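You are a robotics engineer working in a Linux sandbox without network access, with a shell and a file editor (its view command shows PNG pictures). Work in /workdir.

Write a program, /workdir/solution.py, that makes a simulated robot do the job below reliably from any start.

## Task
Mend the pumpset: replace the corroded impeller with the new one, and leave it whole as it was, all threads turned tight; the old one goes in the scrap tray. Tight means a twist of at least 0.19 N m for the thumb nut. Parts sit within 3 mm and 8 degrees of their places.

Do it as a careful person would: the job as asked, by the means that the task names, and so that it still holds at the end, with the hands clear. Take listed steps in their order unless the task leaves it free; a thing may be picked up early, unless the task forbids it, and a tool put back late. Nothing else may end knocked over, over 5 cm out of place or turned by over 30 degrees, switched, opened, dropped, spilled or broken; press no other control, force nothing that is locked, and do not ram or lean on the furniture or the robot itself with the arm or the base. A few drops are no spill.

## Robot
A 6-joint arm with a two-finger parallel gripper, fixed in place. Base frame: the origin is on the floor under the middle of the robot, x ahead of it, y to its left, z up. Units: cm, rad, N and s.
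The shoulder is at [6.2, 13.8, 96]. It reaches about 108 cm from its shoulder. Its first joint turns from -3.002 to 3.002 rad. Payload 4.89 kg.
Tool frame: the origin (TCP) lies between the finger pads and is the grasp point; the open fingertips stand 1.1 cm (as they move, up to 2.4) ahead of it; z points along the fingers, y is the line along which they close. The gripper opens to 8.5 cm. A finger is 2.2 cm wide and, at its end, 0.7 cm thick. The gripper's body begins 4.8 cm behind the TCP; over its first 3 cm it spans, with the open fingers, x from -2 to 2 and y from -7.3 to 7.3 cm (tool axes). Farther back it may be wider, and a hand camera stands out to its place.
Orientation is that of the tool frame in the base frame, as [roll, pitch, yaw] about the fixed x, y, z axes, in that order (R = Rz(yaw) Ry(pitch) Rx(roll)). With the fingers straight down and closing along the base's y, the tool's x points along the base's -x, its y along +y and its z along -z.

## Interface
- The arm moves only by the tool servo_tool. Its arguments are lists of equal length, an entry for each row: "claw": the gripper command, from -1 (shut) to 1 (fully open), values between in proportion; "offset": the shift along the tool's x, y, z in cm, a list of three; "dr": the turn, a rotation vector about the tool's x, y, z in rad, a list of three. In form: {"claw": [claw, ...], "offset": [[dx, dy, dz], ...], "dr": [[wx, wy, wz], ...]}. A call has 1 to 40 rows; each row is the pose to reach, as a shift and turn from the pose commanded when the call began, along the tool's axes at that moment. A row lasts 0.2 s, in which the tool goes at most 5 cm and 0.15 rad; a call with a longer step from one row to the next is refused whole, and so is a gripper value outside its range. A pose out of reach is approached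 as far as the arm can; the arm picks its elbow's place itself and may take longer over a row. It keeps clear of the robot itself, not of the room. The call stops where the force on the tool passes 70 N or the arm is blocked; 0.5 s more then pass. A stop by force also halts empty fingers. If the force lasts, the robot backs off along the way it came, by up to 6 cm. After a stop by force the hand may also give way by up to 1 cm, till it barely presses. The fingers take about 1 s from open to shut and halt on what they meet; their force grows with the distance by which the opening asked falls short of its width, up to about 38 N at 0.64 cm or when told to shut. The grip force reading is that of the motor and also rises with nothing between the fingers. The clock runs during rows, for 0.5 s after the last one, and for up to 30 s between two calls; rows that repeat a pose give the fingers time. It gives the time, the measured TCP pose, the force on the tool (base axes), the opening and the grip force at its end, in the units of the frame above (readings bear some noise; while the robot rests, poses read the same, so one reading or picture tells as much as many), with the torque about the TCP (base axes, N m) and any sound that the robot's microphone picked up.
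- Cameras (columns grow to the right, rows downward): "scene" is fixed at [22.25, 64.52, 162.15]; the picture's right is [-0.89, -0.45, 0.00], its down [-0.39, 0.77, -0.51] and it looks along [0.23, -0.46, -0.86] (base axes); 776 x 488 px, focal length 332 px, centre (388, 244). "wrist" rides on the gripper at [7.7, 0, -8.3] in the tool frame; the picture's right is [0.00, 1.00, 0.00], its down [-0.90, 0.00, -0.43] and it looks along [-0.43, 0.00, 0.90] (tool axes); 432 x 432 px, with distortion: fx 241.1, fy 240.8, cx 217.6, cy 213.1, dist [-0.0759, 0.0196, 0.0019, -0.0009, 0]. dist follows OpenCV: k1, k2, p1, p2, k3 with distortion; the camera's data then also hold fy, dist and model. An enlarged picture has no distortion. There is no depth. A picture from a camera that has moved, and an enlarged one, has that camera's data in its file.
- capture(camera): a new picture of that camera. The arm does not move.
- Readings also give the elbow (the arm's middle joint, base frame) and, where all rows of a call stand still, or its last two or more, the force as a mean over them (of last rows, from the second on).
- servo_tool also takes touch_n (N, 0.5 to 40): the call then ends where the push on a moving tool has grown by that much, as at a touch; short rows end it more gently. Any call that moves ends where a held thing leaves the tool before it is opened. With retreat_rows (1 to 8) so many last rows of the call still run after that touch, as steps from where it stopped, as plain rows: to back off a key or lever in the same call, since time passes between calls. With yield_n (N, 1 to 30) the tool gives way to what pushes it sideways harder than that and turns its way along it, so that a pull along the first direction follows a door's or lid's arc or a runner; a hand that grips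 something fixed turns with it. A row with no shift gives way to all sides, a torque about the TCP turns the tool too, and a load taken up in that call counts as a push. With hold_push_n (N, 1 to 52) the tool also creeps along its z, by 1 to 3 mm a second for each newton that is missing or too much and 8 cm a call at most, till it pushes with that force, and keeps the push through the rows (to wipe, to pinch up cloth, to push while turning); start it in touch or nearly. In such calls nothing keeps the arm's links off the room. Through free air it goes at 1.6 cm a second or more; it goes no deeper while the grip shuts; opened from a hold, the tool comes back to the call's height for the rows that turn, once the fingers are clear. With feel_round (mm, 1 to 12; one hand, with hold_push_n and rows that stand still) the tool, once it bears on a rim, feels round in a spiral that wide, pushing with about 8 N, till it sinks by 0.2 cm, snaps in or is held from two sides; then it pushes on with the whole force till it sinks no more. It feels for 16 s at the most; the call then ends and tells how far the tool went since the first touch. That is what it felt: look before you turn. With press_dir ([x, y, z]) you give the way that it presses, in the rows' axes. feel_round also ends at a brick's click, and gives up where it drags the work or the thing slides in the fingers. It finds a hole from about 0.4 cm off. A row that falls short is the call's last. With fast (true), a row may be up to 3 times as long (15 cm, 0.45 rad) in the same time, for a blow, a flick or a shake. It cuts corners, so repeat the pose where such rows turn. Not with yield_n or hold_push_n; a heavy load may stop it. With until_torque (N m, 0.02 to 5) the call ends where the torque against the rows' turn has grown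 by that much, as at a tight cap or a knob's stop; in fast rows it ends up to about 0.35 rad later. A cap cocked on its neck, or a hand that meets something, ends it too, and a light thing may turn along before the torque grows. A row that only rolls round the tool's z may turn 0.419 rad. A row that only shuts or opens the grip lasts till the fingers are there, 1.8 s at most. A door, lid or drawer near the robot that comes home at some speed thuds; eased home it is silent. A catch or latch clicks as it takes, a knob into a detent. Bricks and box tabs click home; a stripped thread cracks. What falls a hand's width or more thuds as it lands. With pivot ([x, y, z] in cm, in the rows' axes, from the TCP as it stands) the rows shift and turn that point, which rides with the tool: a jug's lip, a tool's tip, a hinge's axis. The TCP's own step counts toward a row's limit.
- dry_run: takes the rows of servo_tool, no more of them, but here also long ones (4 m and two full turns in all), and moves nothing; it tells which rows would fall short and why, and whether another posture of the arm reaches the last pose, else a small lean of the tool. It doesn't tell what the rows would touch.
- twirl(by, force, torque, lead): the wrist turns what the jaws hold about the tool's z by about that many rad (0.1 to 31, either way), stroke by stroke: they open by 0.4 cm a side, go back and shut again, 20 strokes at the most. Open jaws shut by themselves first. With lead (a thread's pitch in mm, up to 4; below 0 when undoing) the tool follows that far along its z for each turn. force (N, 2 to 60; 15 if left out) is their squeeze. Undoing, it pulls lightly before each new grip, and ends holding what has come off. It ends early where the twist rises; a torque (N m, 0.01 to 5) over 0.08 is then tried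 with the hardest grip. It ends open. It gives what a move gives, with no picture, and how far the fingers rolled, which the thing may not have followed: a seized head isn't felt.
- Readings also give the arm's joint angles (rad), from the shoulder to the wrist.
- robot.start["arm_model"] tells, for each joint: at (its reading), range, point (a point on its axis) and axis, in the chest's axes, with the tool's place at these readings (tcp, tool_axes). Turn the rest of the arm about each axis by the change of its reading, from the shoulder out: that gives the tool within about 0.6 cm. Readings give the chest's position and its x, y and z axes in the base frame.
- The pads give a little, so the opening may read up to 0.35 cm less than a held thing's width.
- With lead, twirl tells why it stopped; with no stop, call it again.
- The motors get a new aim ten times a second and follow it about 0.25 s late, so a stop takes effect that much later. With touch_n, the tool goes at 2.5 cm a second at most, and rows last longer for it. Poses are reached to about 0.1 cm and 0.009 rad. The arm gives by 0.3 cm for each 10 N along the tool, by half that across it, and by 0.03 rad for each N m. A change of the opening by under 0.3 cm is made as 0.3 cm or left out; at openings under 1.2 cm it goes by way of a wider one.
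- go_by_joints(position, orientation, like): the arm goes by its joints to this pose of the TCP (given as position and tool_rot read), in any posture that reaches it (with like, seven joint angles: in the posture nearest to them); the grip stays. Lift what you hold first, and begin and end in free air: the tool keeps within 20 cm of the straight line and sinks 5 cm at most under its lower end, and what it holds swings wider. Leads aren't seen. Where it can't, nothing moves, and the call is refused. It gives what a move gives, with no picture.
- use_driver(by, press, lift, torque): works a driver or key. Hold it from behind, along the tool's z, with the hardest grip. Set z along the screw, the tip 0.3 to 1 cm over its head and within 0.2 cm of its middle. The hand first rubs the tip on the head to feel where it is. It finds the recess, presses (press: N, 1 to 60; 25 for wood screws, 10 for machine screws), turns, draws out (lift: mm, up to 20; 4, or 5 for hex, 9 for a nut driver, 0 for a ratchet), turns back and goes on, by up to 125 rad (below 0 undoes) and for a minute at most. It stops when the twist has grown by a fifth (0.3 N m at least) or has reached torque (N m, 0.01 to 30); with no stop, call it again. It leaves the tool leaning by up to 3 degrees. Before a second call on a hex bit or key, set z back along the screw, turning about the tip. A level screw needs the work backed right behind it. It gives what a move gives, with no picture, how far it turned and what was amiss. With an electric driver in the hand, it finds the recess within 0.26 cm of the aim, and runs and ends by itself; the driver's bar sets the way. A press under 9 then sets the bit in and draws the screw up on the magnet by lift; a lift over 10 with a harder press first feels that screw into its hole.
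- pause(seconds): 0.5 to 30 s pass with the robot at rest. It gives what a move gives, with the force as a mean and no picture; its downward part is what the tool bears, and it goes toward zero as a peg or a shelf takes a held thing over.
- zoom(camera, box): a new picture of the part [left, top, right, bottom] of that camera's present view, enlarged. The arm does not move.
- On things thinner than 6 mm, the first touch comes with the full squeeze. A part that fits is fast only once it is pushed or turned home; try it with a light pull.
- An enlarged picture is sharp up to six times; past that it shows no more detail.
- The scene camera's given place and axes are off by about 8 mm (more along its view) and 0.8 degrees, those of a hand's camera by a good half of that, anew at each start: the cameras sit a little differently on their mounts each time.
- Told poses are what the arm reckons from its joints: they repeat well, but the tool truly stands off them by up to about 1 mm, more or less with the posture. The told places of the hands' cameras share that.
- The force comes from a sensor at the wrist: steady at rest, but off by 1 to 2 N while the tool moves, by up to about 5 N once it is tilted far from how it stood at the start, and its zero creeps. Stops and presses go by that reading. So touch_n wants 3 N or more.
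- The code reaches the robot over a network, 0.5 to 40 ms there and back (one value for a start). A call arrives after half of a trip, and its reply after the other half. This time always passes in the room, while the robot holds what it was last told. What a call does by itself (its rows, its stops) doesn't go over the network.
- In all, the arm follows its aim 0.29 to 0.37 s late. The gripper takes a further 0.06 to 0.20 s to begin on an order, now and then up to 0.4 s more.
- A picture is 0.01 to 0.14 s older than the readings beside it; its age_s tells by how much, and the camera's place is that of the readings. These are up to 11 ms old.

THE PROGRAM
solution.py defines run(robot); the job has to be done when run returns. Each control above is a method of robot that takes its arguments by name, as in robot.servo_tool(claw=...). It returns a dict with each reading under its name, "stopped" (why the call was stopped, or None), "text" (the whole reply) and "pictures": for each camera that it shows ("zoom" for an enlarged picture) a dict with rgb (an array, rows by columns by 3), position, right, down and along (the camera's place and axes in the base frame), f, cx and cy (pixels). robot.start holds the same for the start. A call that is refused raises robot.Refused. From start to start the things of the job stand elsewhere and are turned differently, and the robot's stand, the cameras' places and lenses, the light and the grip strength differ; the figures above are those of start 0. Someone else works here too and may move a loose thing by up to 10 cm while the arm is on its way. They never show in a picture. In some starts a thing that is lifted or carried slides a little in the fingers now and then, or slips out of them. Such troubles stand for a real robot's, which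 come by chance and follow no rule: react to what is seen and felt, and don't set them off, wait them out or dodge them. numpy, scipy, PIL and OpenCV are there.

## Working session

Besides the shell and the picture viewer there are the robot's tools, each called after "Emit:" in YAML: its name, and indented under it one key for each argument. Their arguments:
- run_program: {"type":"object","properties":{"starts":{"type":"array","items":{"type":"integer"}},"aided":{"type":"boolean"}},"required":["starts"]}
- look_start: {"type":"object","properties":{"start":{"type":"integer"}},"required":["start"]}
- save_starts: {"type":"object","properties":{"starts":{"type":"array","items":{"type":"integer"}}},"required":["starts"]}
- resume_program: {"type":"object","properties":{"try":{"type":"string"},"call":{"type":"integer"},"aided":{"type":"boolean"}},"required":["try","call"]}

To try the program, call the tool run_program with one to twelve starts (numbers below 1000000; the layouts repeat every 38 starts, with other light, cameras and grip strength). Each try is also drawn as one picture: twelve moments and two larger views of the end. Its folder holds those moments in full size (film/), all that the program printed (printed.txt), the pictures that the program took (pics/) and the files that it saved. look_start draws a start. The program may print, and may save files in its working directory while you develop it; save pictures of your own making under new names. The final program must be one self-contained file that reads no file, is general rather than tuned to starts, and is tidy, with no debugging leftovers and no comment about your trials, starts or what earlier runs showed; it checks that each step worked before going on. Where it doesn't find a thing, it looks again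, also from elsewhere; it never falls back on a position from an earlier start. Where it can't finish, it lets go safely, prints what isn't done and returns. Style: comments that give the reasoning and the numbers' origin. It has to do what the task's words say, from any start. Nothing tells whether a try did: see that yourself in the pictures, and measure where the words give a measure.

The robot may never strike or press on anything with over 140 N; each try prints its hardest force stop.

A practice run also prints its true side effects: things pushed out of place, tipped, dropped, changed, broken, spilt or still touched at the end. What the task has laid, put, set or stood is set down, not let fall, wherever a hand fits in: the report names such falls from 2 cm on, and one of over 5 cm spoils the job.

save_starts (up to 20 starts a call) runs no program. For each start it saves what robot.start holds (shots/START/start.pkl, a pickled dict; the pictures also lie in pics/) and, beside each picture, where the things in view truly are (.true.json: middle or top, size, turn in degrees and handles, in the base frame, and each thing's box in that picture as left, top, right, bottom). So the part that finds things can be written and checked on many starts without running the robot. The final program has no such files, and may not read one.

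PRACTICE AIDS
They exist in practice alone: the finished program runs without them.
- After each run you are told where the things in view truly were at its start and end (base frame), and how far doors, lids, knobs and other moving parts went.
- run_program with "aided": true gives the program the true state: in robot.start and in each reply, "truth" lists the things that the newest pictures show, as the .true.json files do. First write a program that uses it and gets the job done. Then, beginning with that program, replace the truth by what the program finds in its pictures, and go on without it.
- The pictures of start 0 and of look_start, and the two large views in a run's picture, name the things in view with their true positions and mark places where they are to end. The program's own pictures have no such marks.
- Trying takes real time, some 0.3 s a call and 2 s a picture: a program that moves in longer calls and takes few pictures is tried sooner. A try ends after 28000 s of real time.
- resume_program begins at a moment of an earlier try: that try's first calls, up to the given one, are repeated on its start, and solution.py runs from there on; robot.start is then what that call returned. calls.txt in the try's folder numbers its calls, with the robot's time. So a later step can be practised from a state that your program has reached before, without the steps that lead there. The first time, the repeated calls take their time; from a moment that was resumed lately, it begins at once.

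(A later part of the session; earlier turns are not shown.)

```bash
cd /workdir && ls && ls dev runs && cat dev/base.py && cat runs/011_start1/solution.py
```

```text
dev
pics
runs
shots
solution.py
start0
dev:
base.py
head0.py
m.jpg
mont.py
pm.py
scenes0.jpg
scenes1.jpg
scenes2.jpg
scenes3.jpg
summ.py
wrists.jpg

runs:
002_start1
004_start0
005_start0
006_start0
007_start0
008_start0
009_start0
010_start0
010_start1
010_start10
010_start11
010_start2
010_start3
010_start4
010_start5
010_start6
010_start7
010_start8
010_start9
011_start1
011_start11
011_start3
011_start8
012_start12
012_start13
012_start14
012_start15
012_start16
012_start18
012_start19
012_start20
012_start22
012_start24
012_start25
012_start29
import numpy as np, cv2, pickle
from scipy.spatial.transform import Rotation as Rot

def down(yaw, tilt=0.0):
    """tool pointing down, its x (camera side) along the base direction yaw"""
    c,s=np.cos(yaw),np.sin(yaw)
    R=np.array([[c,s,0],[s,-c,0],[0,0,-1.]])
    return R@Rot.from_rotvec([0,tilt,0]).as_matrix()

class Arm:
    def __init__(s,robot):
        s.r=robot; s.last=robot.start; s.sync(); s.claw=float(np.clip(robot.start['gripper_width']/4.25-1,-1,1)); s.n=0
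    def meas(s):
        return np.array(s.last['position'],float), Rot.from_euler('xyz',s.last['tool_rot']).as_matrix()
    def sync(s):
        s.p,s.R=s.meas()
    def log(s,tag):
        l=s.last
        print(tag,'t',l['t'],'p',l['position'],'rot',l['tool_rot'],'F',l['contact_force'],'M',l['moment'],'w',l['gripper_width'],'g',l['grip_force'],'j6',l['joint angles'][-1],'stop',(l['stopped'] or '')[:60],extra(l),flush=True)
    def go(s,p=None,R=None,claw=None,step=4.0,hold=1,**kw):
        p=s.p if p is None else np.array(p,float); R=s.R if R is None else R
        if claw is not None: s.claw=claw
        d=s.R.T@(p-s.p); w=Rot.from_matrix(s.R.T@R).as_rotvec()
        n=max(1,int(np.ceil(max(np.linalg.norm(d)/step,np.linalg.norm(w)/0.14))))
        fr=[(i+1)/n for i in range(n)]+[1.0]*hold
        s.last=s.r.servo_tool(claw=[s.claw]*len(fr),offset=[(d*f).tolist() for f in fr],dr=[(w*f).tolist() for f in fr],**kw)
        if s.last['stopped']: s.sync()
        else: s.p,s.R=p,R
        return s.last
    def snap(s,name,cam='wrist',box=None):
        r=s.r.capture(camera=cam) if box is None else s.r.zoom(camera=cam,box=box)
        pic=list(r['pictures'].values())[0]
        pickle.dump((pic,{k:v for k,v in s.last.items() if k!='pictures'}),open(f'{name}.pkl','wb'))
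        cv2.imwrite(f'{name}.png',pic['rgb'][...,::-1])
        return pic

def T(l,only=''):
    for t in l.get('truth',[]):
        if t['name'] not in('leaflet','scrap tray') and only in t['name']: print('   ',t['name'],t['centre'],t['yaw'],t['tilt'],t['foot_top_z'])
def extra(l):
    return [x for x in l['text'].split('\n') if not x.startswith(('t:','position','tool_rot','contact_f','moment','gripper_w','grip_f','joint','elbow','chest','stopped'))]
Z=np.array([0,0,1.])
import numpy as np, cv2, pickle
from scipy.spatial.transform import Rotation as Rot

def down(yaw, tilt=0.0):
    """tool pointing down, its x (camera side) along the base direction yaw"""
    c,s=np.cos(yaw),np.sin(yaw)
    R=np.array([[c,s,0],[s,-c,0],[0,0,-1.]])
    return R@Rot.from_rotvec([0,tilt,0]).as_matrix()

class Arm:
    def __init__(s,robot):
        s.r=robot; s.last=robot.start; s.sync(); s.claw=float(np.clip(robot.start['gripper_width']/4.25-1,-1,1)); s.n=0
    def meas(s):
        return np.array(s.last['position'],float), Rot.from_euler('xyz',s.last['tool_rot']).as_matrix()
    def sync(s):
        s.p,s.R=s.meas()
    def log(s,tag):
        l=s.last
        print(tag,'t',l['t'],'p',l['position'],'rot',l['tool_rot'],'F',l['contact_force'],'M',l['moment'],'w',l['gripper_width'],'g',l['grip_force'],'j6',l['joint angles'][-1],'stop',(l['stopped'] or '')[:60],extra(l),flush=True)
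    def go(s,p=None,R=None,claw=None,step=4.0,hold=1,**kw):
        p=s.p if p is None else np.array(p,float); R=s.R if R is None else R
        if claw is not None: s.claw=claw
        d=s.R.T@(p-s.p); w=Rot.from_matrix(s.R.T@R).as_rotvec()
        n=max(1,int(np.ceil(max(np.linalg.norm(d)/step,np.linalg.norm(w)/0.14))))
        fr=[(i+1)/n for i in range(n)]+[1.0]*hold
        s.last=s.r.servo_tool(claw=[s.claw]*len(fr),offset=[(d*f).tolist() for f in fr],dr=[(w*f).tolist() for f in fr],**kw)
        if s.last['stopped']: s.sync()
        else: s.p,s.R=p,R
        return s.last
    def snap(s,name,cam='wrist',box=None):
        r=s.r.capture(camera=cam) if box is None else s.r.zoom(camera=cam,box=box)
        pic=list(r['pictures'].values())[0]
        pickle.dump((pic,{k:v for k,v in s.last.items() if k!='pictures'}),open(f'{name}.pkl','wb'))
        cv2.imwrite(f'{name}.png',pic['rgb'][...,::-1])
        return pic

def T(l,only=''):
    for t in l.get('truth',[]):
        if t['name'] not in('leaflet','scrap tray') and only in t['name']: print('   ',t['name'],t['centre'],t['yaw'],t['tilt'],t['foot_top_z'])
def extra(l):
    return [x for x in l['text'].split('\n') if not x.startswith(('t:','position','tool_rot','contact_f','moment','gripper_w','grip_f','joint','elbow','chest','stopped'))]
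Z=np.array([0,0,1.])
import sys
def get(l,name):
    return [t for t in l.get('truth',[]) if t['name']==name]
def run(robot):
    out=sys.stdout; sys.stdout=open('log.txt','w')
    try: run2(robot)
    finally: sys.stdout.close(); sys.stdout=out
def run2(robot):
    a=Arm(robot)
    P=np.array(get(robot.start,'pump cover')[0]['centre']); P[2]=0
    NS=[np.array(t['centre'])*[1,1,0] for t in get(robot.start,'thumb nut')]
    d=P-[6,0,0]; r=np.linalg.norm(d); ang=np.arctan2(d[1],d[0])-np.arcsin(12.8/r)
    e=np.array([np.cos(ang),np.sin(ang),0]); s=np.array([-e[1],e[0],0]); yaw=ang+np.pi
    def cap(name,box=None):
        r=robot.capture(camera='wrist') if box is None else robot.zoom(camera='wrist',box=box)
        pic=list(r['pictures'].values())[0]
        pickle.dump((pic,{k:v for k,v in a.last.items() if k!='pictures'},r.get('truth')),open(f'{name}.pkl','wb'))
        return r
    def roll(ang,dz=0,rate=0.41,claws=(),**kw):
        n=int(np.ceil(abs(ang)/rate)); k=len(claws)
        if k: a.claw=claws[-1]
        a.last=robot.servo_tool(claw=list(claws)+[a.claw]*n,offset=[[0,0,0]]*k+[[0,0,dz*(i+1)/n] for i in range(n)],dr=[[0,0,0]]*k+[[0,0,ang*(i+1)/n] for i in range(n)],**kw)
        a.p=a.p+a.R[:,2]*dz; a.R=a.R@Rot.from_rotvec([0,0,ang]).as_matrix()
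        if a.last['stopped']: a.sync(); a.log('rollstop')
    def rel(tag,name):
        p,R=a.meas(); ts=sorted(get(a.last,name),key=lambda t:np.linalg.norm(np.array(t['centre'])-p)); t=ts[0] if ts else None
        print(tag,a.last['t'],'w',a.last['gripper_width'],t and (np.round(R.T@(np.array(t['centre'])-p),2),t['tilt'],t['centre']),(a.last['stopped'] or '')[:50],extra(a.last),flush=True)
        return a.last['gripper_width']>1
    def carry(name,S,tag):
        cap(tag+'held',[148,180,288,320]); rel('start',name)
        for w in [a.p*[1,1,0]+Z*98,S+Z*98,S+Z*80.5]:
            a.go(w,down(yaw))
            if not rel('carry',name):
                a.go(a.p*[1,1,0]+Z*104,claw=1); a.go(P-e*10+Z*104); r=cap(tag+'lost'); print('LOST'); T(r); return
        cap(tag+'held2',[148,180,288,320])
        a.go(S+Z*76,step=0.3,touch_n=4); rel('set',name); a.go(claw=0.1,hold=2); a.go(S+Z*83,hold=2); cap(tag+'parked',[128,128,308,308]); a.go(S+Z*98)
    for k,N in enumerate(NS):
        a.go(N+Z*98,down(yaw),claw=-0.12); a.go(N+Z*94.2,step=2); roll(2.7)
        for i in range(8):
            roll(-5.4 if i<7 else -2.7,dz=-0.086*(i<7),claws=[-1])
            if i<7: roll(5.4,claws=[-0.15])
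        carry('thumb nut',P-e*(17+0*k)+s*(k-1)*7+s*3,f'n{k}')
    a.go(P+Z*99,claw=0.1,hold=2); cap('nonuts',[108,130,328,350]); a.go(P+Z*93.5); a.go(claw=-1,hold=2)
    carry('pump cover',P-e*28+s*8,'c')
    a.go(P+Z*97,claw=-0.1,hold=2); cap('open',[128,140,308,320]); a.go(P+Z*92.6,step=1); a.go(claw=-1,hold=2)
    for i in range(8):
        a.go(a.p+Z*0.4,step=0.2); a.log('pull')
    tr=get(robot.start,'scrap tray')[0]['top']
    carry('corroded impeller',np.array(tr)*[1,1,0],'o')
    a.go(P+Z*97,claw=1,hold=2); cap('empty',[128,140,308,320]); a.go(P-e*14+Z*110,hold=2); T(cap('end'))
```

```bash
cd /workdir && cat dev/pm.py dev/mont.py && cat shots/0/pics/000_scene.true.json && ls runs/010_start0 runs/012_start12 runs/011_start8
```

```text
import sys, cv2, numpy as np, pickle
out=sys.argv[1]; cols=int(sys.argv[2]); sz=int(sys.argv[3]); fs=sys.argv[4:]
ims=[]
for f in fs:
    im=pickle.load(open(f,'rb'))[0]['rgb'][...,::-1]; h,w=im.shape[:2]; k=sz/max(h,w); im=cv2.resize(im,(int(w*k),int(h*k)),interpolation=cv2.INTER_CUBIC if k>1 else cv2.INTER_AREA)
    c=np.zeros((sz,sz,3),np.uint8); c[:im.shape[0],:im.shape[1]]=im
    cv2.putText(c,'/'.join(f.split('/')[-2:])[-34:],(4,14),0,0.45,(0,255,0),1); ims.append(c)
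while len(ims)%cols: ims.append(ims[0]*0)
cv2.imwrite(out,np.vstack([np.hstack(ims[r*cols:(r+1)*cols]) for r in range(len(ims)//cols)]))
import sys, cv2, numpy as np
out=sys.argv[1]; cols=int(sys.argv[2]); sz=int(sys.argv[3]); fs=sys.argv[4:]
ims=[]
for f in fs:
    im=cv2.imread(f); h,w=im.shape[:2]; k=sz/max(h,w); im=cv2.resize(im,(int(w*k),int(h*k)),interpolation=cv2.INTER_CUBIC if k>1 else cv2.INTER_AREA)
    c=np.zeros((sz,sz,3),np.uint8); c[:im.shape[0],:im.shape[1]]=im
    cv2.putText(c,'/'.join(f.split('/')[-2:])[-34:],(4,14),0,0.45,(0,255,0),1); ims.append(c)
while len(ims)%cols: ims.append(ims[0]*0)
cv2.imwrite(out,np.vstack([np.hstack(ims[r*cols:(r+1)*cols]) for r in range(len(ims)//cols)]))
{"time_s": 0.0, "things": [{"name": "new impeller", "centre": [59.9, 38.3, 75.2], "size": [5.9, 5.9, 2.4], "yaw": 145.0, "tilt": 0, "foot_top_z": [74.0, 76.4], "box": [303, 275, 323, 295]}, {"name": "pump cover", "centre": [66.1, 59.1, 91.4], "size": [11.6, 11.6, 2.4], "yaw": -45.0, "tilt": 0, "foot_top_z": [90.2, 92.5], "box": [198, 295, 252, 346]}, {"name": "thumb nut", "centre": [62.8, 55.7, 92.1], "size": [2.6, 2.6, 2.4], "yaw": -45.0, "tilt": 0, "foot_top_z": [90.9, 93.3], "box": [236, 303, 250, 316]}, {"name": "thumb nut", "centre": [70.6, 57.9, 92.1], "size": [2.6, 2.6, 2.4], "yaw": -45.0, "tilt": 0, "foot_top_z": [90.9, 93.3], "box": [202, 296, 216, 309]}, {"name": "thumb nut", "centre": [64.9, 63.6, 92.1], "size": [2.6, 2.6, 2.4], "yaw": -45.0, "tilt": 0, "foot_top_z": [90.9, 93.3], "box": [203, 330, 218, 344]}, {"name": "scrap tray", "top": [47.3, 78.5, 74.4], "size": [12.8, 9.8], "yaw": -45.0}]}runs/010_start0:
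cal0.pkl
cal1.pkl
cal2.pkl
cal4.pkl
cal5.pkl
calls.txt
film
film.png
held.pkl
held2.pkl
hi.pkl
impA.pkl
impB.pkl
ovL.pkl
ovR.pkl
pics
printed.txt
solution.py
truth.pkl

runs/011_start8:
calls.txt
cheld.pkl
cheld2.pkl
cparked.pkl
empty.pkl
end.pkl
film
film.png
log.txt
n0held.pkl
n0held2.pkl
n0parked.pkl
n1held.pkl
n1held2.pkl
n1parked.pkl
n2held.pkl
n2held2.pkl
n2parked.pkl
nonuts.pkl
oheld.pkl
oheld2.pkl
oparked.pkl
open.pkl
pics
printed.txt
solution.py

runs/012_start12:
cal0.pkl
cal1.pkl
cal3.pkl
calls.txt
film
film.png
hi.pkl
ovC.pkl
ovL.pkl
ovR.pkl
pics
printed.txt
solution.py
truth.pkl
```

```bash
cd /workdir && python3 dev/pm.py dev/m.jpg 4 432 runs/010_start0/{ovL,ovR,hi,cal0,cal1,impA,impB,held}.pkl runs/011_start8/{n0held,n0parked,nonuts,cheld,cparked,open,oheld,empty}.pkl && cat runs/012_start12/solution.py | sed -n 40,200p
```

```text
def extra(l):
    return [x for x in l['text'].split('\n') if not x.startswith(('t:','position','tool_rot','contact_f','moment','gripper_w','grip_f','joint','elbow','chest','stopped'))]
Z=np.array([0,0,1.])
def get(l,name):
    return [t for t in l.get('truth',[]) if t['name']==name]
def run(robot):
    a=Arm(robot)
    P=np.array(get(robot.start,'pump cover')[0]['centre']); P[2]=0
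    I=np.array(get(robot.start,'new impeller')[0]['centre']); I[2]=0
    d=P-[6,0,0]; r=np.linalg.norm(d); ang=np.arctan2(d[1],d[0])-np.arcsin(12.8/r)
    e=np.array([np.cos(ang),np.sin(ang),0]); s=np.array([-e[1],e[0],0]); yaw=ang+np.pi
    tr={}
    def note(l):
        for t in l.get('truth',[]): tr[t['name']+str(t.get('centre',t.get('top')))]=t
    def cap(name,box=None):
        r=robot.capture(camera='wrist') if box is None else robot.zoom(camera='wrist',box=box)
        pic=list(r['pictures'].values())[0]; note(r)
        pickle.dump((pic,{k:v for k,v in a.last.items() if k!='pictures'},r.get('truth')),open(f'{name}.pkl','wb'))
    a.go(P-e*14+s*14+Z*114,down(yaw),hold=2); cap('ovL')
    a.go(P-e*14-s*16+Z*114,down(yaw),hold=2); cap('ovR')
    a.go(P-e*6+Z*106,down(yaw),hold=2); cap('hi',[118,90,318,290]); cap('ovC')
    a.go(P+Z*99,down(yaw),hold=2)
    for k,dy in enumerate([0,2.1,0,-2.1]):
        a.go(P+Z*99,down(yaw+dy),hold=2)
        if k!=2: cap(f'cal{k}',[103,115,333,345])
    a.go(P+Z*99,down(yaw))
    pickle.dump(tr,open('truth.pkl','wb'))
```

View /workdir/dev/m.jpg

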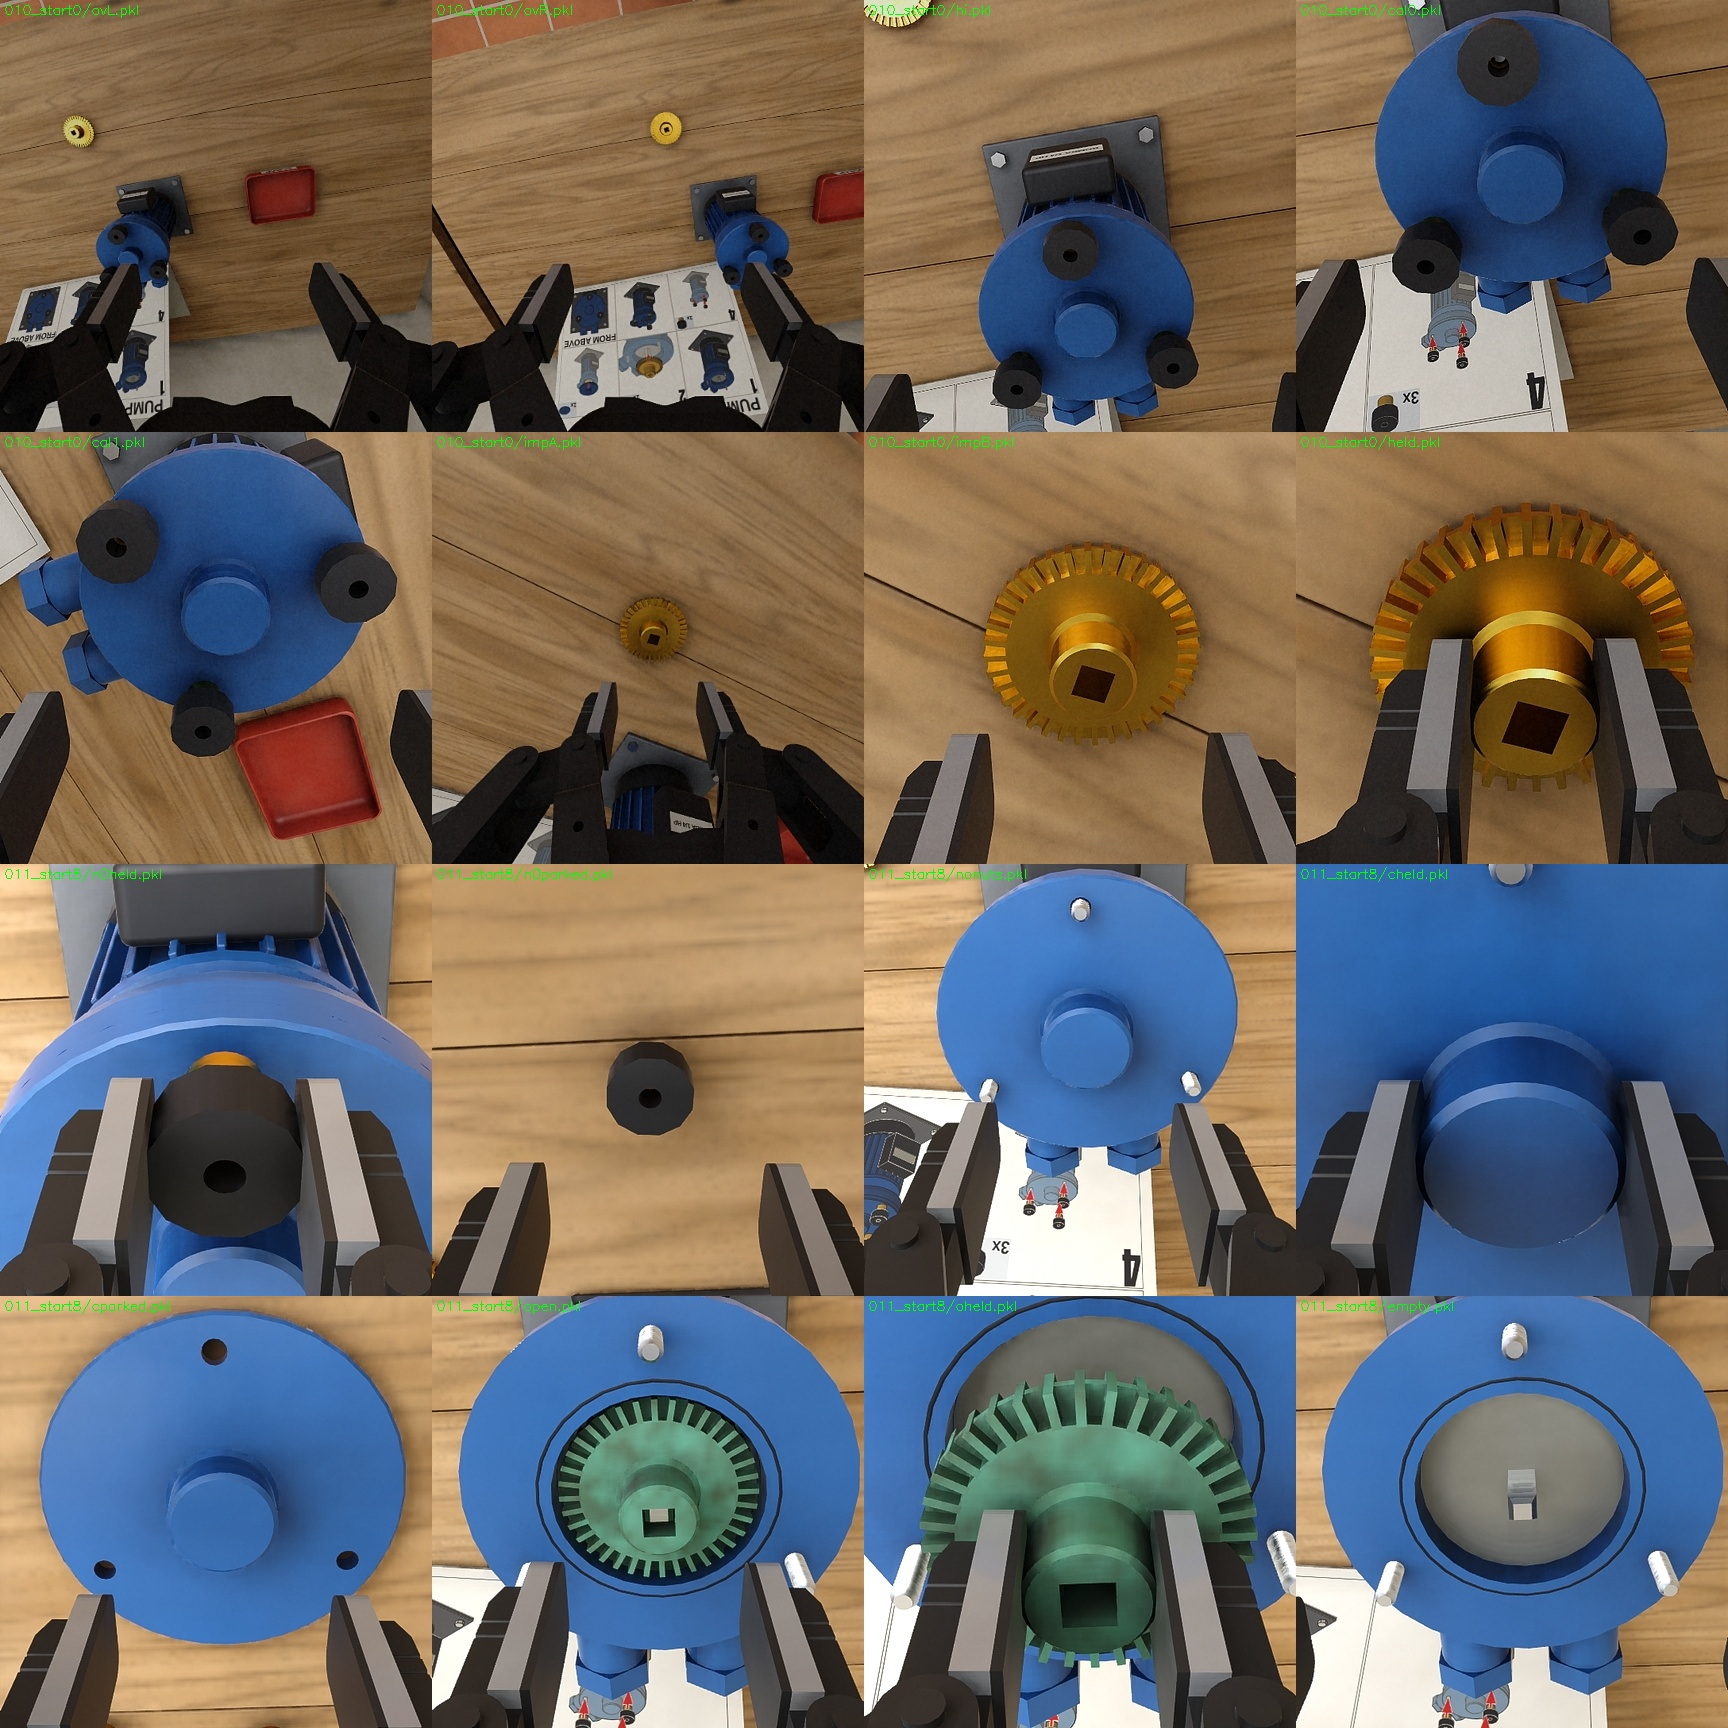

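View /workdir/start0/pics/000_scene.png

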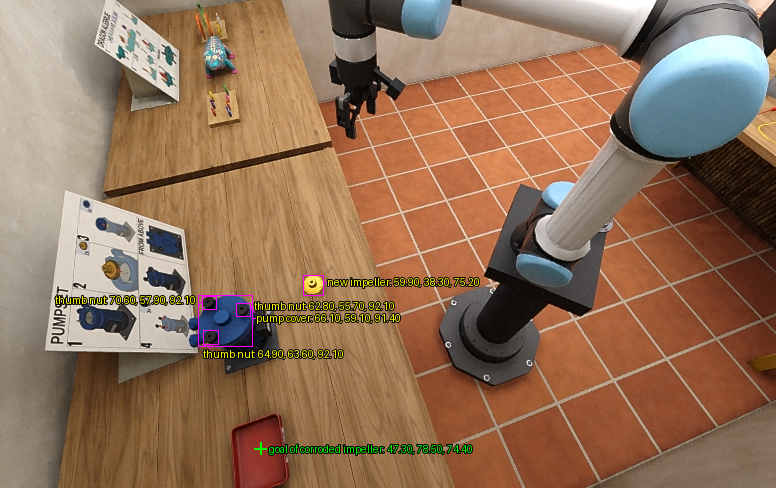

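```bash
cd /workdir && python3 -c "
import pickle,numpy as np
for f in ['ovL','cal0']:
    pic,l,t=pickle.load(open(f'runs/010_start0/{f}.pkl','rb'))
    print({k:v for k,v in pic.items() if k!='rgb'},pic['rgb'].dtype); print({k:v for k,v in l.items() if k not in('text','truth')})
s=pickle.load(open('shots/5/start.pkl','rb'))
print(s.keys()); print(s['arm_model']); print({k:v for k,v in s['pictures']['scene'].items() if k!='rgb'}); print(s['text'])
for i in range(38):
    s=pickle.load(open(f'shots/{i}/start.pkl','rb')); print(i,s['position'],s['tool_rot'],s['joint angles'],round(s['pictures']['wrist']['f']))
"; cat runs/011_start1/log.txt | cut -c1-220 | head -60
```

```text
{'position': array([ 40.34,  57.81, 122.31]), 'right': array([-0.584 ,  0.8117,  0.0009]), 'down': array([0.7325, 0.5265, 0.4314]), 'along': array([ 0.3498,  0.2526, -0.9021]), 'f': 241.1, 'cx': 217.6, 'cy': 213.1, 'fy': 240.8, 'dist': array([-0.0759,  0.0196,  0.0019, -0.0009,  0.    ]), 'model': 'radial', 'age_s': 0.021} uint8
{'stopped': None, 't': 3.6, 'position': [46.52, 62.26, 114.04], 'tool_rot': [3.141, 0.0, -2.517], 'contact_force': [0.1, -0.5, 0.3], 'mean force': [0.22, 0.2, 0.62], 'moment': [0.08, 0.0, 0.0], 'gripper_width': 8.51, 'grip_force': 0.0, 'joint angles': [0.813, 0.618, 0.0, 0.759, 1.377, 1.571, 0.188], 'elbow': [22.41, 18.3, 130.7], "joints allow a turn about the tool's z of": [2.793, -3.142], 'chest position': [-0.01, 0.0, 96.01], 'chest axes': [[1.0, 0.0, 0.0], [0.0, 1.0, 0.0], [0.0, 0.0, 1.0]]}
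{'position': array([ 59.89,  54.61, 107.29]), 'right': array([-0.584 ,  0.8118,  0.0009]), 'down': array([0.7324, 0.5264, 0.4319]), 'along': array([ 0.3501,  0.2529, -0.9019]), 'f': 457.0, 'cx': 214.5, 'cy': 162.5, 'age_s': 0.02} uint8
{'stopped': None, 't': 11.2, 'position': [66.06, 59.06, 98.99], 'tool_rot': [3.141, 0.0, -2.517], 'contact_force': [-0.3, -0.2, 0.3], 'mean force': [-0.28, -0.25, 0.3], 'moment': [0.03, -0.04, 0.01], 'gripper_width': 8.51, 'grip_force': 0.1, 'joint angles': [0.618, 0.927, 0.0, 0.6, 1.529, 1.571, -0.007], 'elbow': [33.29, 20.28, 121.5], "joints allow a turn about the tool's z of": [2.967, -2.967], 'chest position': [-0.01, 0.0, 96.01], 'chest axes': [[1.0, 0.0, 0.0], [0.0, 1.0, 0.0], [0.0, 0.0, 1.0]]}
dict_keys(['stopped', 'text', 't', 'position', 'tool_rot', 'contact_force', 'moment', 'gripper_width', 'grip_force', 'joint angles', 'elbow', 'chest position', 'chest axes', 'pictures', 'arm_model'])
{'at': [-0.06685, -0.05934, 0.0, 1.61897, 1.5619, 1.56818, -0.06667], 'range': [[-2.96706, 2.96706], [-1.65806, 1.95477], [0.0, 0.0], [0.03491, 2.86234], [-1.15192, 4.76475], [-2.96706, 2.96706], [-3.05433, 3.05433]], 'point': [[6.0, 0.0, 0.0], [6.92, 13.77, 0.0], [6.92, 13.77, 0.0], [3.53, 0.87, 42.43], [42.64, -1.75, 42.86], [43.49, 10.92, 42.86], [53.49, 10.27, 32.88]], 'axis': [[0.0, 0.0, 1.0], [0.0668, 0.9978, 0.0], [0.0, 0.0, 0.0], [0.0668, 0.9978, 0.0], [-0.0668, -0.9978, 0.0], [-0.9978, 0.0668, -0.0022], [0.0024, 0.0024, -1.0]], 'slides': [False, False, False, False, False, False, False], 'tcp': [53.53, 10.31, 18.68], 'tool_axes': [[-1.0, 0.0002, -0.0024], [0.0002, 1.0, 0.0024], [0.0024, 0.0024, -1.0]]}
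{'position': array([  5.89,  50.45, 162.26]), 'right': array([ 0.4541, -0.8909,  0.    ]), 'down': array([-0.5521, -0.2814, -0.7849]), 'along': array([ 0.6993,  0.3564, -0.6197]), 'f': 266.2, 'cx': 388.0, 'cy': 244.0, 'age_s': 0.108}
t: 0.0
position: [53.51, 10.33, 114.67]
tool_rot: [3.14, 0.002, 3.141]
contact_force: [-0.1, 0.1, -0.2]
moment: [-0.02, -0.02, 0.01]
gripper_width: 8.52
grip_force: 0.1
joint angles: [-0.066, -0.059, 0.0, 1.62, 1.562, 1.569, -0.066]
elbow: [3.48, 0.91, 138.4]
chest position: [-0.0, 0.0, 96.01]
chest axes: [[1.0, 0.0004, 0.0], [-0.0004, 1.0, 0.0], [0.0, 0.0, 1.0]]
0 [54.51, 12.84, 115.38] [3.142, 0.0, 3.141] [-0.012, -0.019, 0.0, 1.562, 1.543, 1.571, -0.012] 241
1 [46.02, 21.6, 120.61] [3.142, 0.0, -3.14] [0.195, -0.122, 0.0, 1.524, 1.401, 1.571, 0.195] 241
2 [58.94, 18.32, 116.3] [-3.142, 0.0, -3.14] [0.091, 0.124, 0.0, 1.388, 1.511, 1.571, 0.091] 241
3 [56.73, 17.94, 116.64] [3.138, 0.0, 3.14] [0.087, 0.07, 0.0, 1.438, 1.508, 1.567, 0.089] 241
4 [41.6, 23.14, 117.72] [-3.141, 0.002, -3.141] [0.257, -0.206, 0.0, 1.667, 1.463, 1.571, 0.255] 241
5 [53.51, 10.33, 114.67] [3.14, 0.002, 3.141] [-0.066, -0.059, 0.0, 1.62, 1.562, 1.569, -0.066] 241
6 [15.44, 42.62, 115.58] [-3.14, -0.004, -3.138] [1.04, -0.178, 0.0, 1.698, 1.517, 1.569, 1.037] 241
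7 [27.72, 37.05, 113.75] [3.141, 0.0, -3.141] [0.724, -0.199, 0.0, 1.763, 1.564, 1.571, 0.724] 241
8 [39.31, 18.9, 113.85] [-3.14, 0.0, -3.14] [0.161, -0.318, 0.0, 1.847, 1.529, 1.573, 0.159] 241
9 [17.42, 54.54, 113.24] [3.142, 0.0, -3.14] [1.121, 0.115, 0.0, 1.475, 1.59, 1.571, 1.119] 241
10 [29.88, 31.51, 118.81] [3.142, -0.002, 3.141] [0.576, -0.274, 0.0, 1.688, 1.414, 1.571, 0.578] 241
11 [52.63, 12.68, 113.6] [-3.142, 0.0, -3.139] [-0.016, -0.065, 0.0, 1.651, 1.587, 1.571, -0.017] 241
12 [47.48, 26.56, 121.72] [3.141, 0.0, 3.14] [0.295, -0.026, 0.0, 1.407, 1.381, 1.571, 0.295] 241
13 [32.14, 34.88, 120.8] [3.142, 0.0, -3.14] [0.614, -0.168, 0.0, 1.557, 1.389, 1.571, 0.613] 241
14 [15.95, 50.28, 112.26] [3.141, 0.0, -3.14] [1.11, 0.009, 0.0, 1.614, 1.623, 1.571, 1.11] 241
15 [8.19, 55.44, 114.49] [-3.141, 0.0, 3.142] [1.288, 0.11, 0.0, 1.45, 1.56, 1.571, 1.286] 241
16 [11.41, 54.67, 116.5] [-3.142, 0.0, -3.142] [1.225, 0.098, 0.0, 1.41, 1.508, 1.571, 1.225] 241
17 [56.66, 13.4, 115.59] [3.141, 0.0, -3.141] [0.0, 0.035, 0.0, 1.503, 1.538, 1.571, 0.0] 241
18 [28.15, 41.88, 120.39] [-3.141, 0.002, -3.14] [0.798, -0.077, 0.0, 1.489, 1.412, 1.571, 0.796] 241
19 [47.34, 35.38, 116.98] [3.142, 0.0, -3.141] [0.459, 0.086, 0.0, 1.414, 1.499, 1.571, 0.459] 241
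20 [53.86, 15.49, 116.17] [-3.142, 0.0, -3.14] [0.042, -0.016, 0.0, 1.539, 1.524, 1.571, 0.042] 241
21 [31.08, 36.05, 112.78] [-3.142, 0.0, 3.141] [0.653, -0.175, 0.0, 1.768, 1.593, 1.571, 0.653] 241
22 [42.37, 35.99, 113.99] [3.141, 0.0, 3.14] [0.515, 0.003, 0.0, 1.574, 1.58, 1.571, 0.517] 241
23 [53.42, 16.81, 116.93] [-3.141, -0.002, 3.141] [0.07, -0.014, 0.0, 1.517, 1.501, 1.571, 0.07] 241
24 [38.33, 21.5, 115.13] [-3.142, 0.0, 3.142] [0.234, -0.304, 0.0, 1.803, 1.501, 1.571, 0.234] 241
25 [16.69, 57.84, 113.35] [3.142, 0.0, -3.141] [1.157, 0.19, 0.0, 1.384, 1.576, 1.569, 1.157] 241
26 [32.64, 29.56, 117.59] [-3.141, -0.002, 3.14] [0.494, -0.272, 0.0, 1.719, 1.445, 1.571, 0.494] 241
27 [40.78, 35.63, 115.7] [3.14, 0.0, -3.139] [0.524, -0.03, 0.0, 1.564, 1.536, 1.569, 0.522] 241
28 [52.47, 19.64, 114.32] [3.141, 0.002, -3.141] [0.131, -0.014, 0.0, 1.585, 1.571, 1.571, 0.131] 241
29 [49.73, 8.71, 111.92] [-3.141, 0.0, -3.141] [-0.11, -0.155, 0.0, 1.775, 1.618, 1.571, -0.11] 241
30 [35.91, 46.5, 111.27] [-3.14, 0.0, -3.14] [0.754, 0.108, 0.0, 1.534, 1.641, 1.573, 0.754] 241
31 [39.05, 22.05, 113.26] [3.141, -0.002, 3.14] [0.244, -0.281, 0.0, 1.836, 1.553, 1.571, 0.246] 241
32 [33.52, 34.84, 113.62] [-3.142, 0.0, 3.142] [0.595, -0.162, 0.0, 1.737, 1.574, 1.571, 0.595] 241
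33 [15.5, 40.47, 118.86] [3.14, 0.0, 3.141] [1.011, -0.225, 0.0, 1.653, 1.428, 1.569, 1.012] 241
34 [40.21, 25.52, 115.21] [3.138, 0.002, 3.141] [0.319, -0.206, 0.0, 1.731, 1.529, 1.567, 0.319] 241
35 [24.2, 40.77, 121.16] [-3.141, 0.0, -3.142] [0.846, -0.14, 0.0, 1.524, 1.384, 1.571, 0.845] 241
36 [42.53, 20.03, 113.21] [-3.142, 0.001, -3.14] [0.175, -0.232, 0.0, 1.803, 1.573, 1.571, 0.173] 241
37 [54.76, 15.06, 120.95] [-3.142, 0.0, 3.141] [0.033, 0.016, 0.0, 1.384, 1.398, 1.571, 0.033] 241
start 65.8 w 2.52 (array([-0.02, -0.05,  2.19]), 0, [53.8, 20.0, 92.7])  []
carry 66.9 w 2.52 (array([-0.01, -0.05,  2.19]), 0, [53.8, 20.0, 95.9])  []
carry 68.6 w 2.52 (array([0.05, 0.03, 2.23]), 0, [42.1, 13.8, 95.8])  []
carry 70.5 w 2.52 (array([ 0.06, -0.  ,  2.23]), 0, [42.1, 13.8, 78.3])  []
set 73.6 w 2.52 (array([ 0.08, -0.03,  2.16]), 0, [42.1, 13.8, 75.2]) stopped in row 13: the force on the tool changed b []
start 144.4 w 2.48 (array([-0.04, -0.07,  2.14]), 1, [60.9, 15.9, 92.7])  []
carry 145.5 w 2.48 (array([-0.06, -0.04,  2.1 ]), 1, [61.0, 15.8, 95.9])  []
carry 147.6 w 2.48 (array([-0.01, -0.03,  2.14]), 1, [41.3, 20.6, 95.9])  []
carry 149.5 w 2.48 (array([-0.04, -0.05,  2.17]), 1, [41.3, 20.6, 78.4])  []
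set 152.6 w 2.48 (array([-0.02, -0.07,  2.13]), 0, [41.3, 20.6, 75.2]) stopped in row 13: the force on the tool changed b []
start 224.1 w 2.44 (array([ 0.05, -0.04,  2.18]), 1, [60.8, 24.1, 92.7])  []
carry 225.2 w 2.44 (array([ 0.02, -0.05,  2.14]), 1, [60.7, 24.1, 95.9])  []
carry 227.2 w 2.44 (array([ 0.05, -0.04,  2.2 ]), 1, [40.2, 27.6, 95.8])  []
carry 229.1 w 2.44 (array([-0.01, -0.01,  2.19]), 1, [40.3, 27.6, 78.3])  []
set 232.3 w 2.4 (array([ 0.03, -0.03,  2.16]), 1, [40.3, 27.6, 75.2]) stopped in row 13: the force on the tool changed b []
start 242.4 w 3.28 (array([ 0.01, -0.01,  2.06]), 0, [58.5, 20.0, 91.4])  ['mean force: [0.27, 1.28, 1.05]']
carry 243.7 w 3.28 (array([ 0.02, -0.01,  2.11]), 0, [58.5, 20.0, 95.9])  []
carry 246.2 w 3.28 (array([ 0.05, -0.01,  2.12]), 0, [29.6, 24.1, 95.9])  []
carry 248.1 w 3.28 (array([0.06, 0.  , 2.05]), 0, [29.6, 24.1, 78.5])  []
set 251.2 w 3.28 (array([ 0.01, -0.07,  2.07]), 0, [29.7, 24.1, 75.2]) stopped in row 13: the force on the tool changed b []
pull t 264.0 p [58.53, 20.05, 92.58] rot [3.14, 0.004, -3.002] F [3.0, 4.7, -5.8] M [-0.01, 0.02, 0.01] w 2.16 g 44.6 j6 -0.017 stop  []
pull t 265.5 p [58.49, 20.01, 92.66] rot [3.138, 0.002, -3.002] F [4.7, 4.5, -13.4] M [0.06, 0.07, 0.05] w 2.16 g 44.6 j6 -0.019 stop  []
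pull t 267.0 p [58.5, 20.0, 92.99] rot [3.138, 0.002, -3.0] F [6.5, 4.9, -15.9] M [0.05, 0.05, 0.05] w 2.16 g 44.7 j6 -0.019 stop  []
pull t 268.5 p [58.48, 20.01, 93.37] rot [3.138, 0.002, -3.0] F [5.8, 5.2, -15.9] M [0.01, -0.03, 0.03] w 2.16 g 44.5 j6 -0.019 stop  []
pull t 269.9 p [58.46, 19.87, 94.47] rot [3.141, 0.002, -3.002] F [0.8, 1.9, -1.9] M [-0.17, 0.12, 0.0] w 2.16 g 45.0 j6 -0.017 stop  []
pull t 271.4 p [58.5, 19.88, 94.9] rot [-3.14, 0.002, -3.002] F [0.7, 1.0, -1.4] M [-0.14, 0.08, -0.01] w 2.16 g 44.7 j6 -0.017 stop  []
pull t 272.9 p [58.48, 19.9, 95.28] rot [-3.14, 0.002, -3.002] F [1.2, 0.7, -1.9] M [-0.07, 0.18, -0.01] w 2.16 g 44.6 j6 -0.017 stop  []
pull t 274.4 p [58.47, 19.88, 95.66] rot [-3.14, 0.002, -3.002] F [1.0, 0.7, -1.9] M [-0.09, 0.13, -0.02] w 2.16 g 44.9 j6 -0.017 stop  []
start 274.4 w 2.16 (array([-0.01, -0.08,  2.16]), 0, [58.5, 19.8, 93.5])  []
carry 275.5 w 2.16 (array([ 0.  , -0.08,  2.19]), 0, [58.5, 19.8, 95.7])  []
carry 277.8 w 2.16 (array([ 0.03, -0.1 ,  2.21]), 0, [59.1, 46.8, 95.7])  []
carry 279.6 w 2.16 (array([-0.05, -0.01,  2.2 ]), 0, [59.1, 46.9, 78.2])  []
set 282.2 w 2.16 (array([ 0.02, -0.1 ,  2.6 ]), 0, [59.0, 46.8, 75.6]) stopped in row 10: the force on the tool changed b []
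    new impeller [74.4, 16.2, 75.2] 160.0 0 [74.0, 76.4]
    pump cover [29.7, 24.1, 75.2] -90.0 0 [74.0, 76.3]
    thumb nut [42.1, 13.8, 75.2] 65.0 0 [74.0, 76.4]
    thumb nut [41.3, 20.7, 75.2] 69.0 0 [74.0, 76.4]
    thumb nut [40.3, 27.5, 75.2] 77.0 0 [74.0, 76.4]
    corroded impeller [59.0, 46.8, 75.6] -93.0 0 [74.4, 76.8]
```

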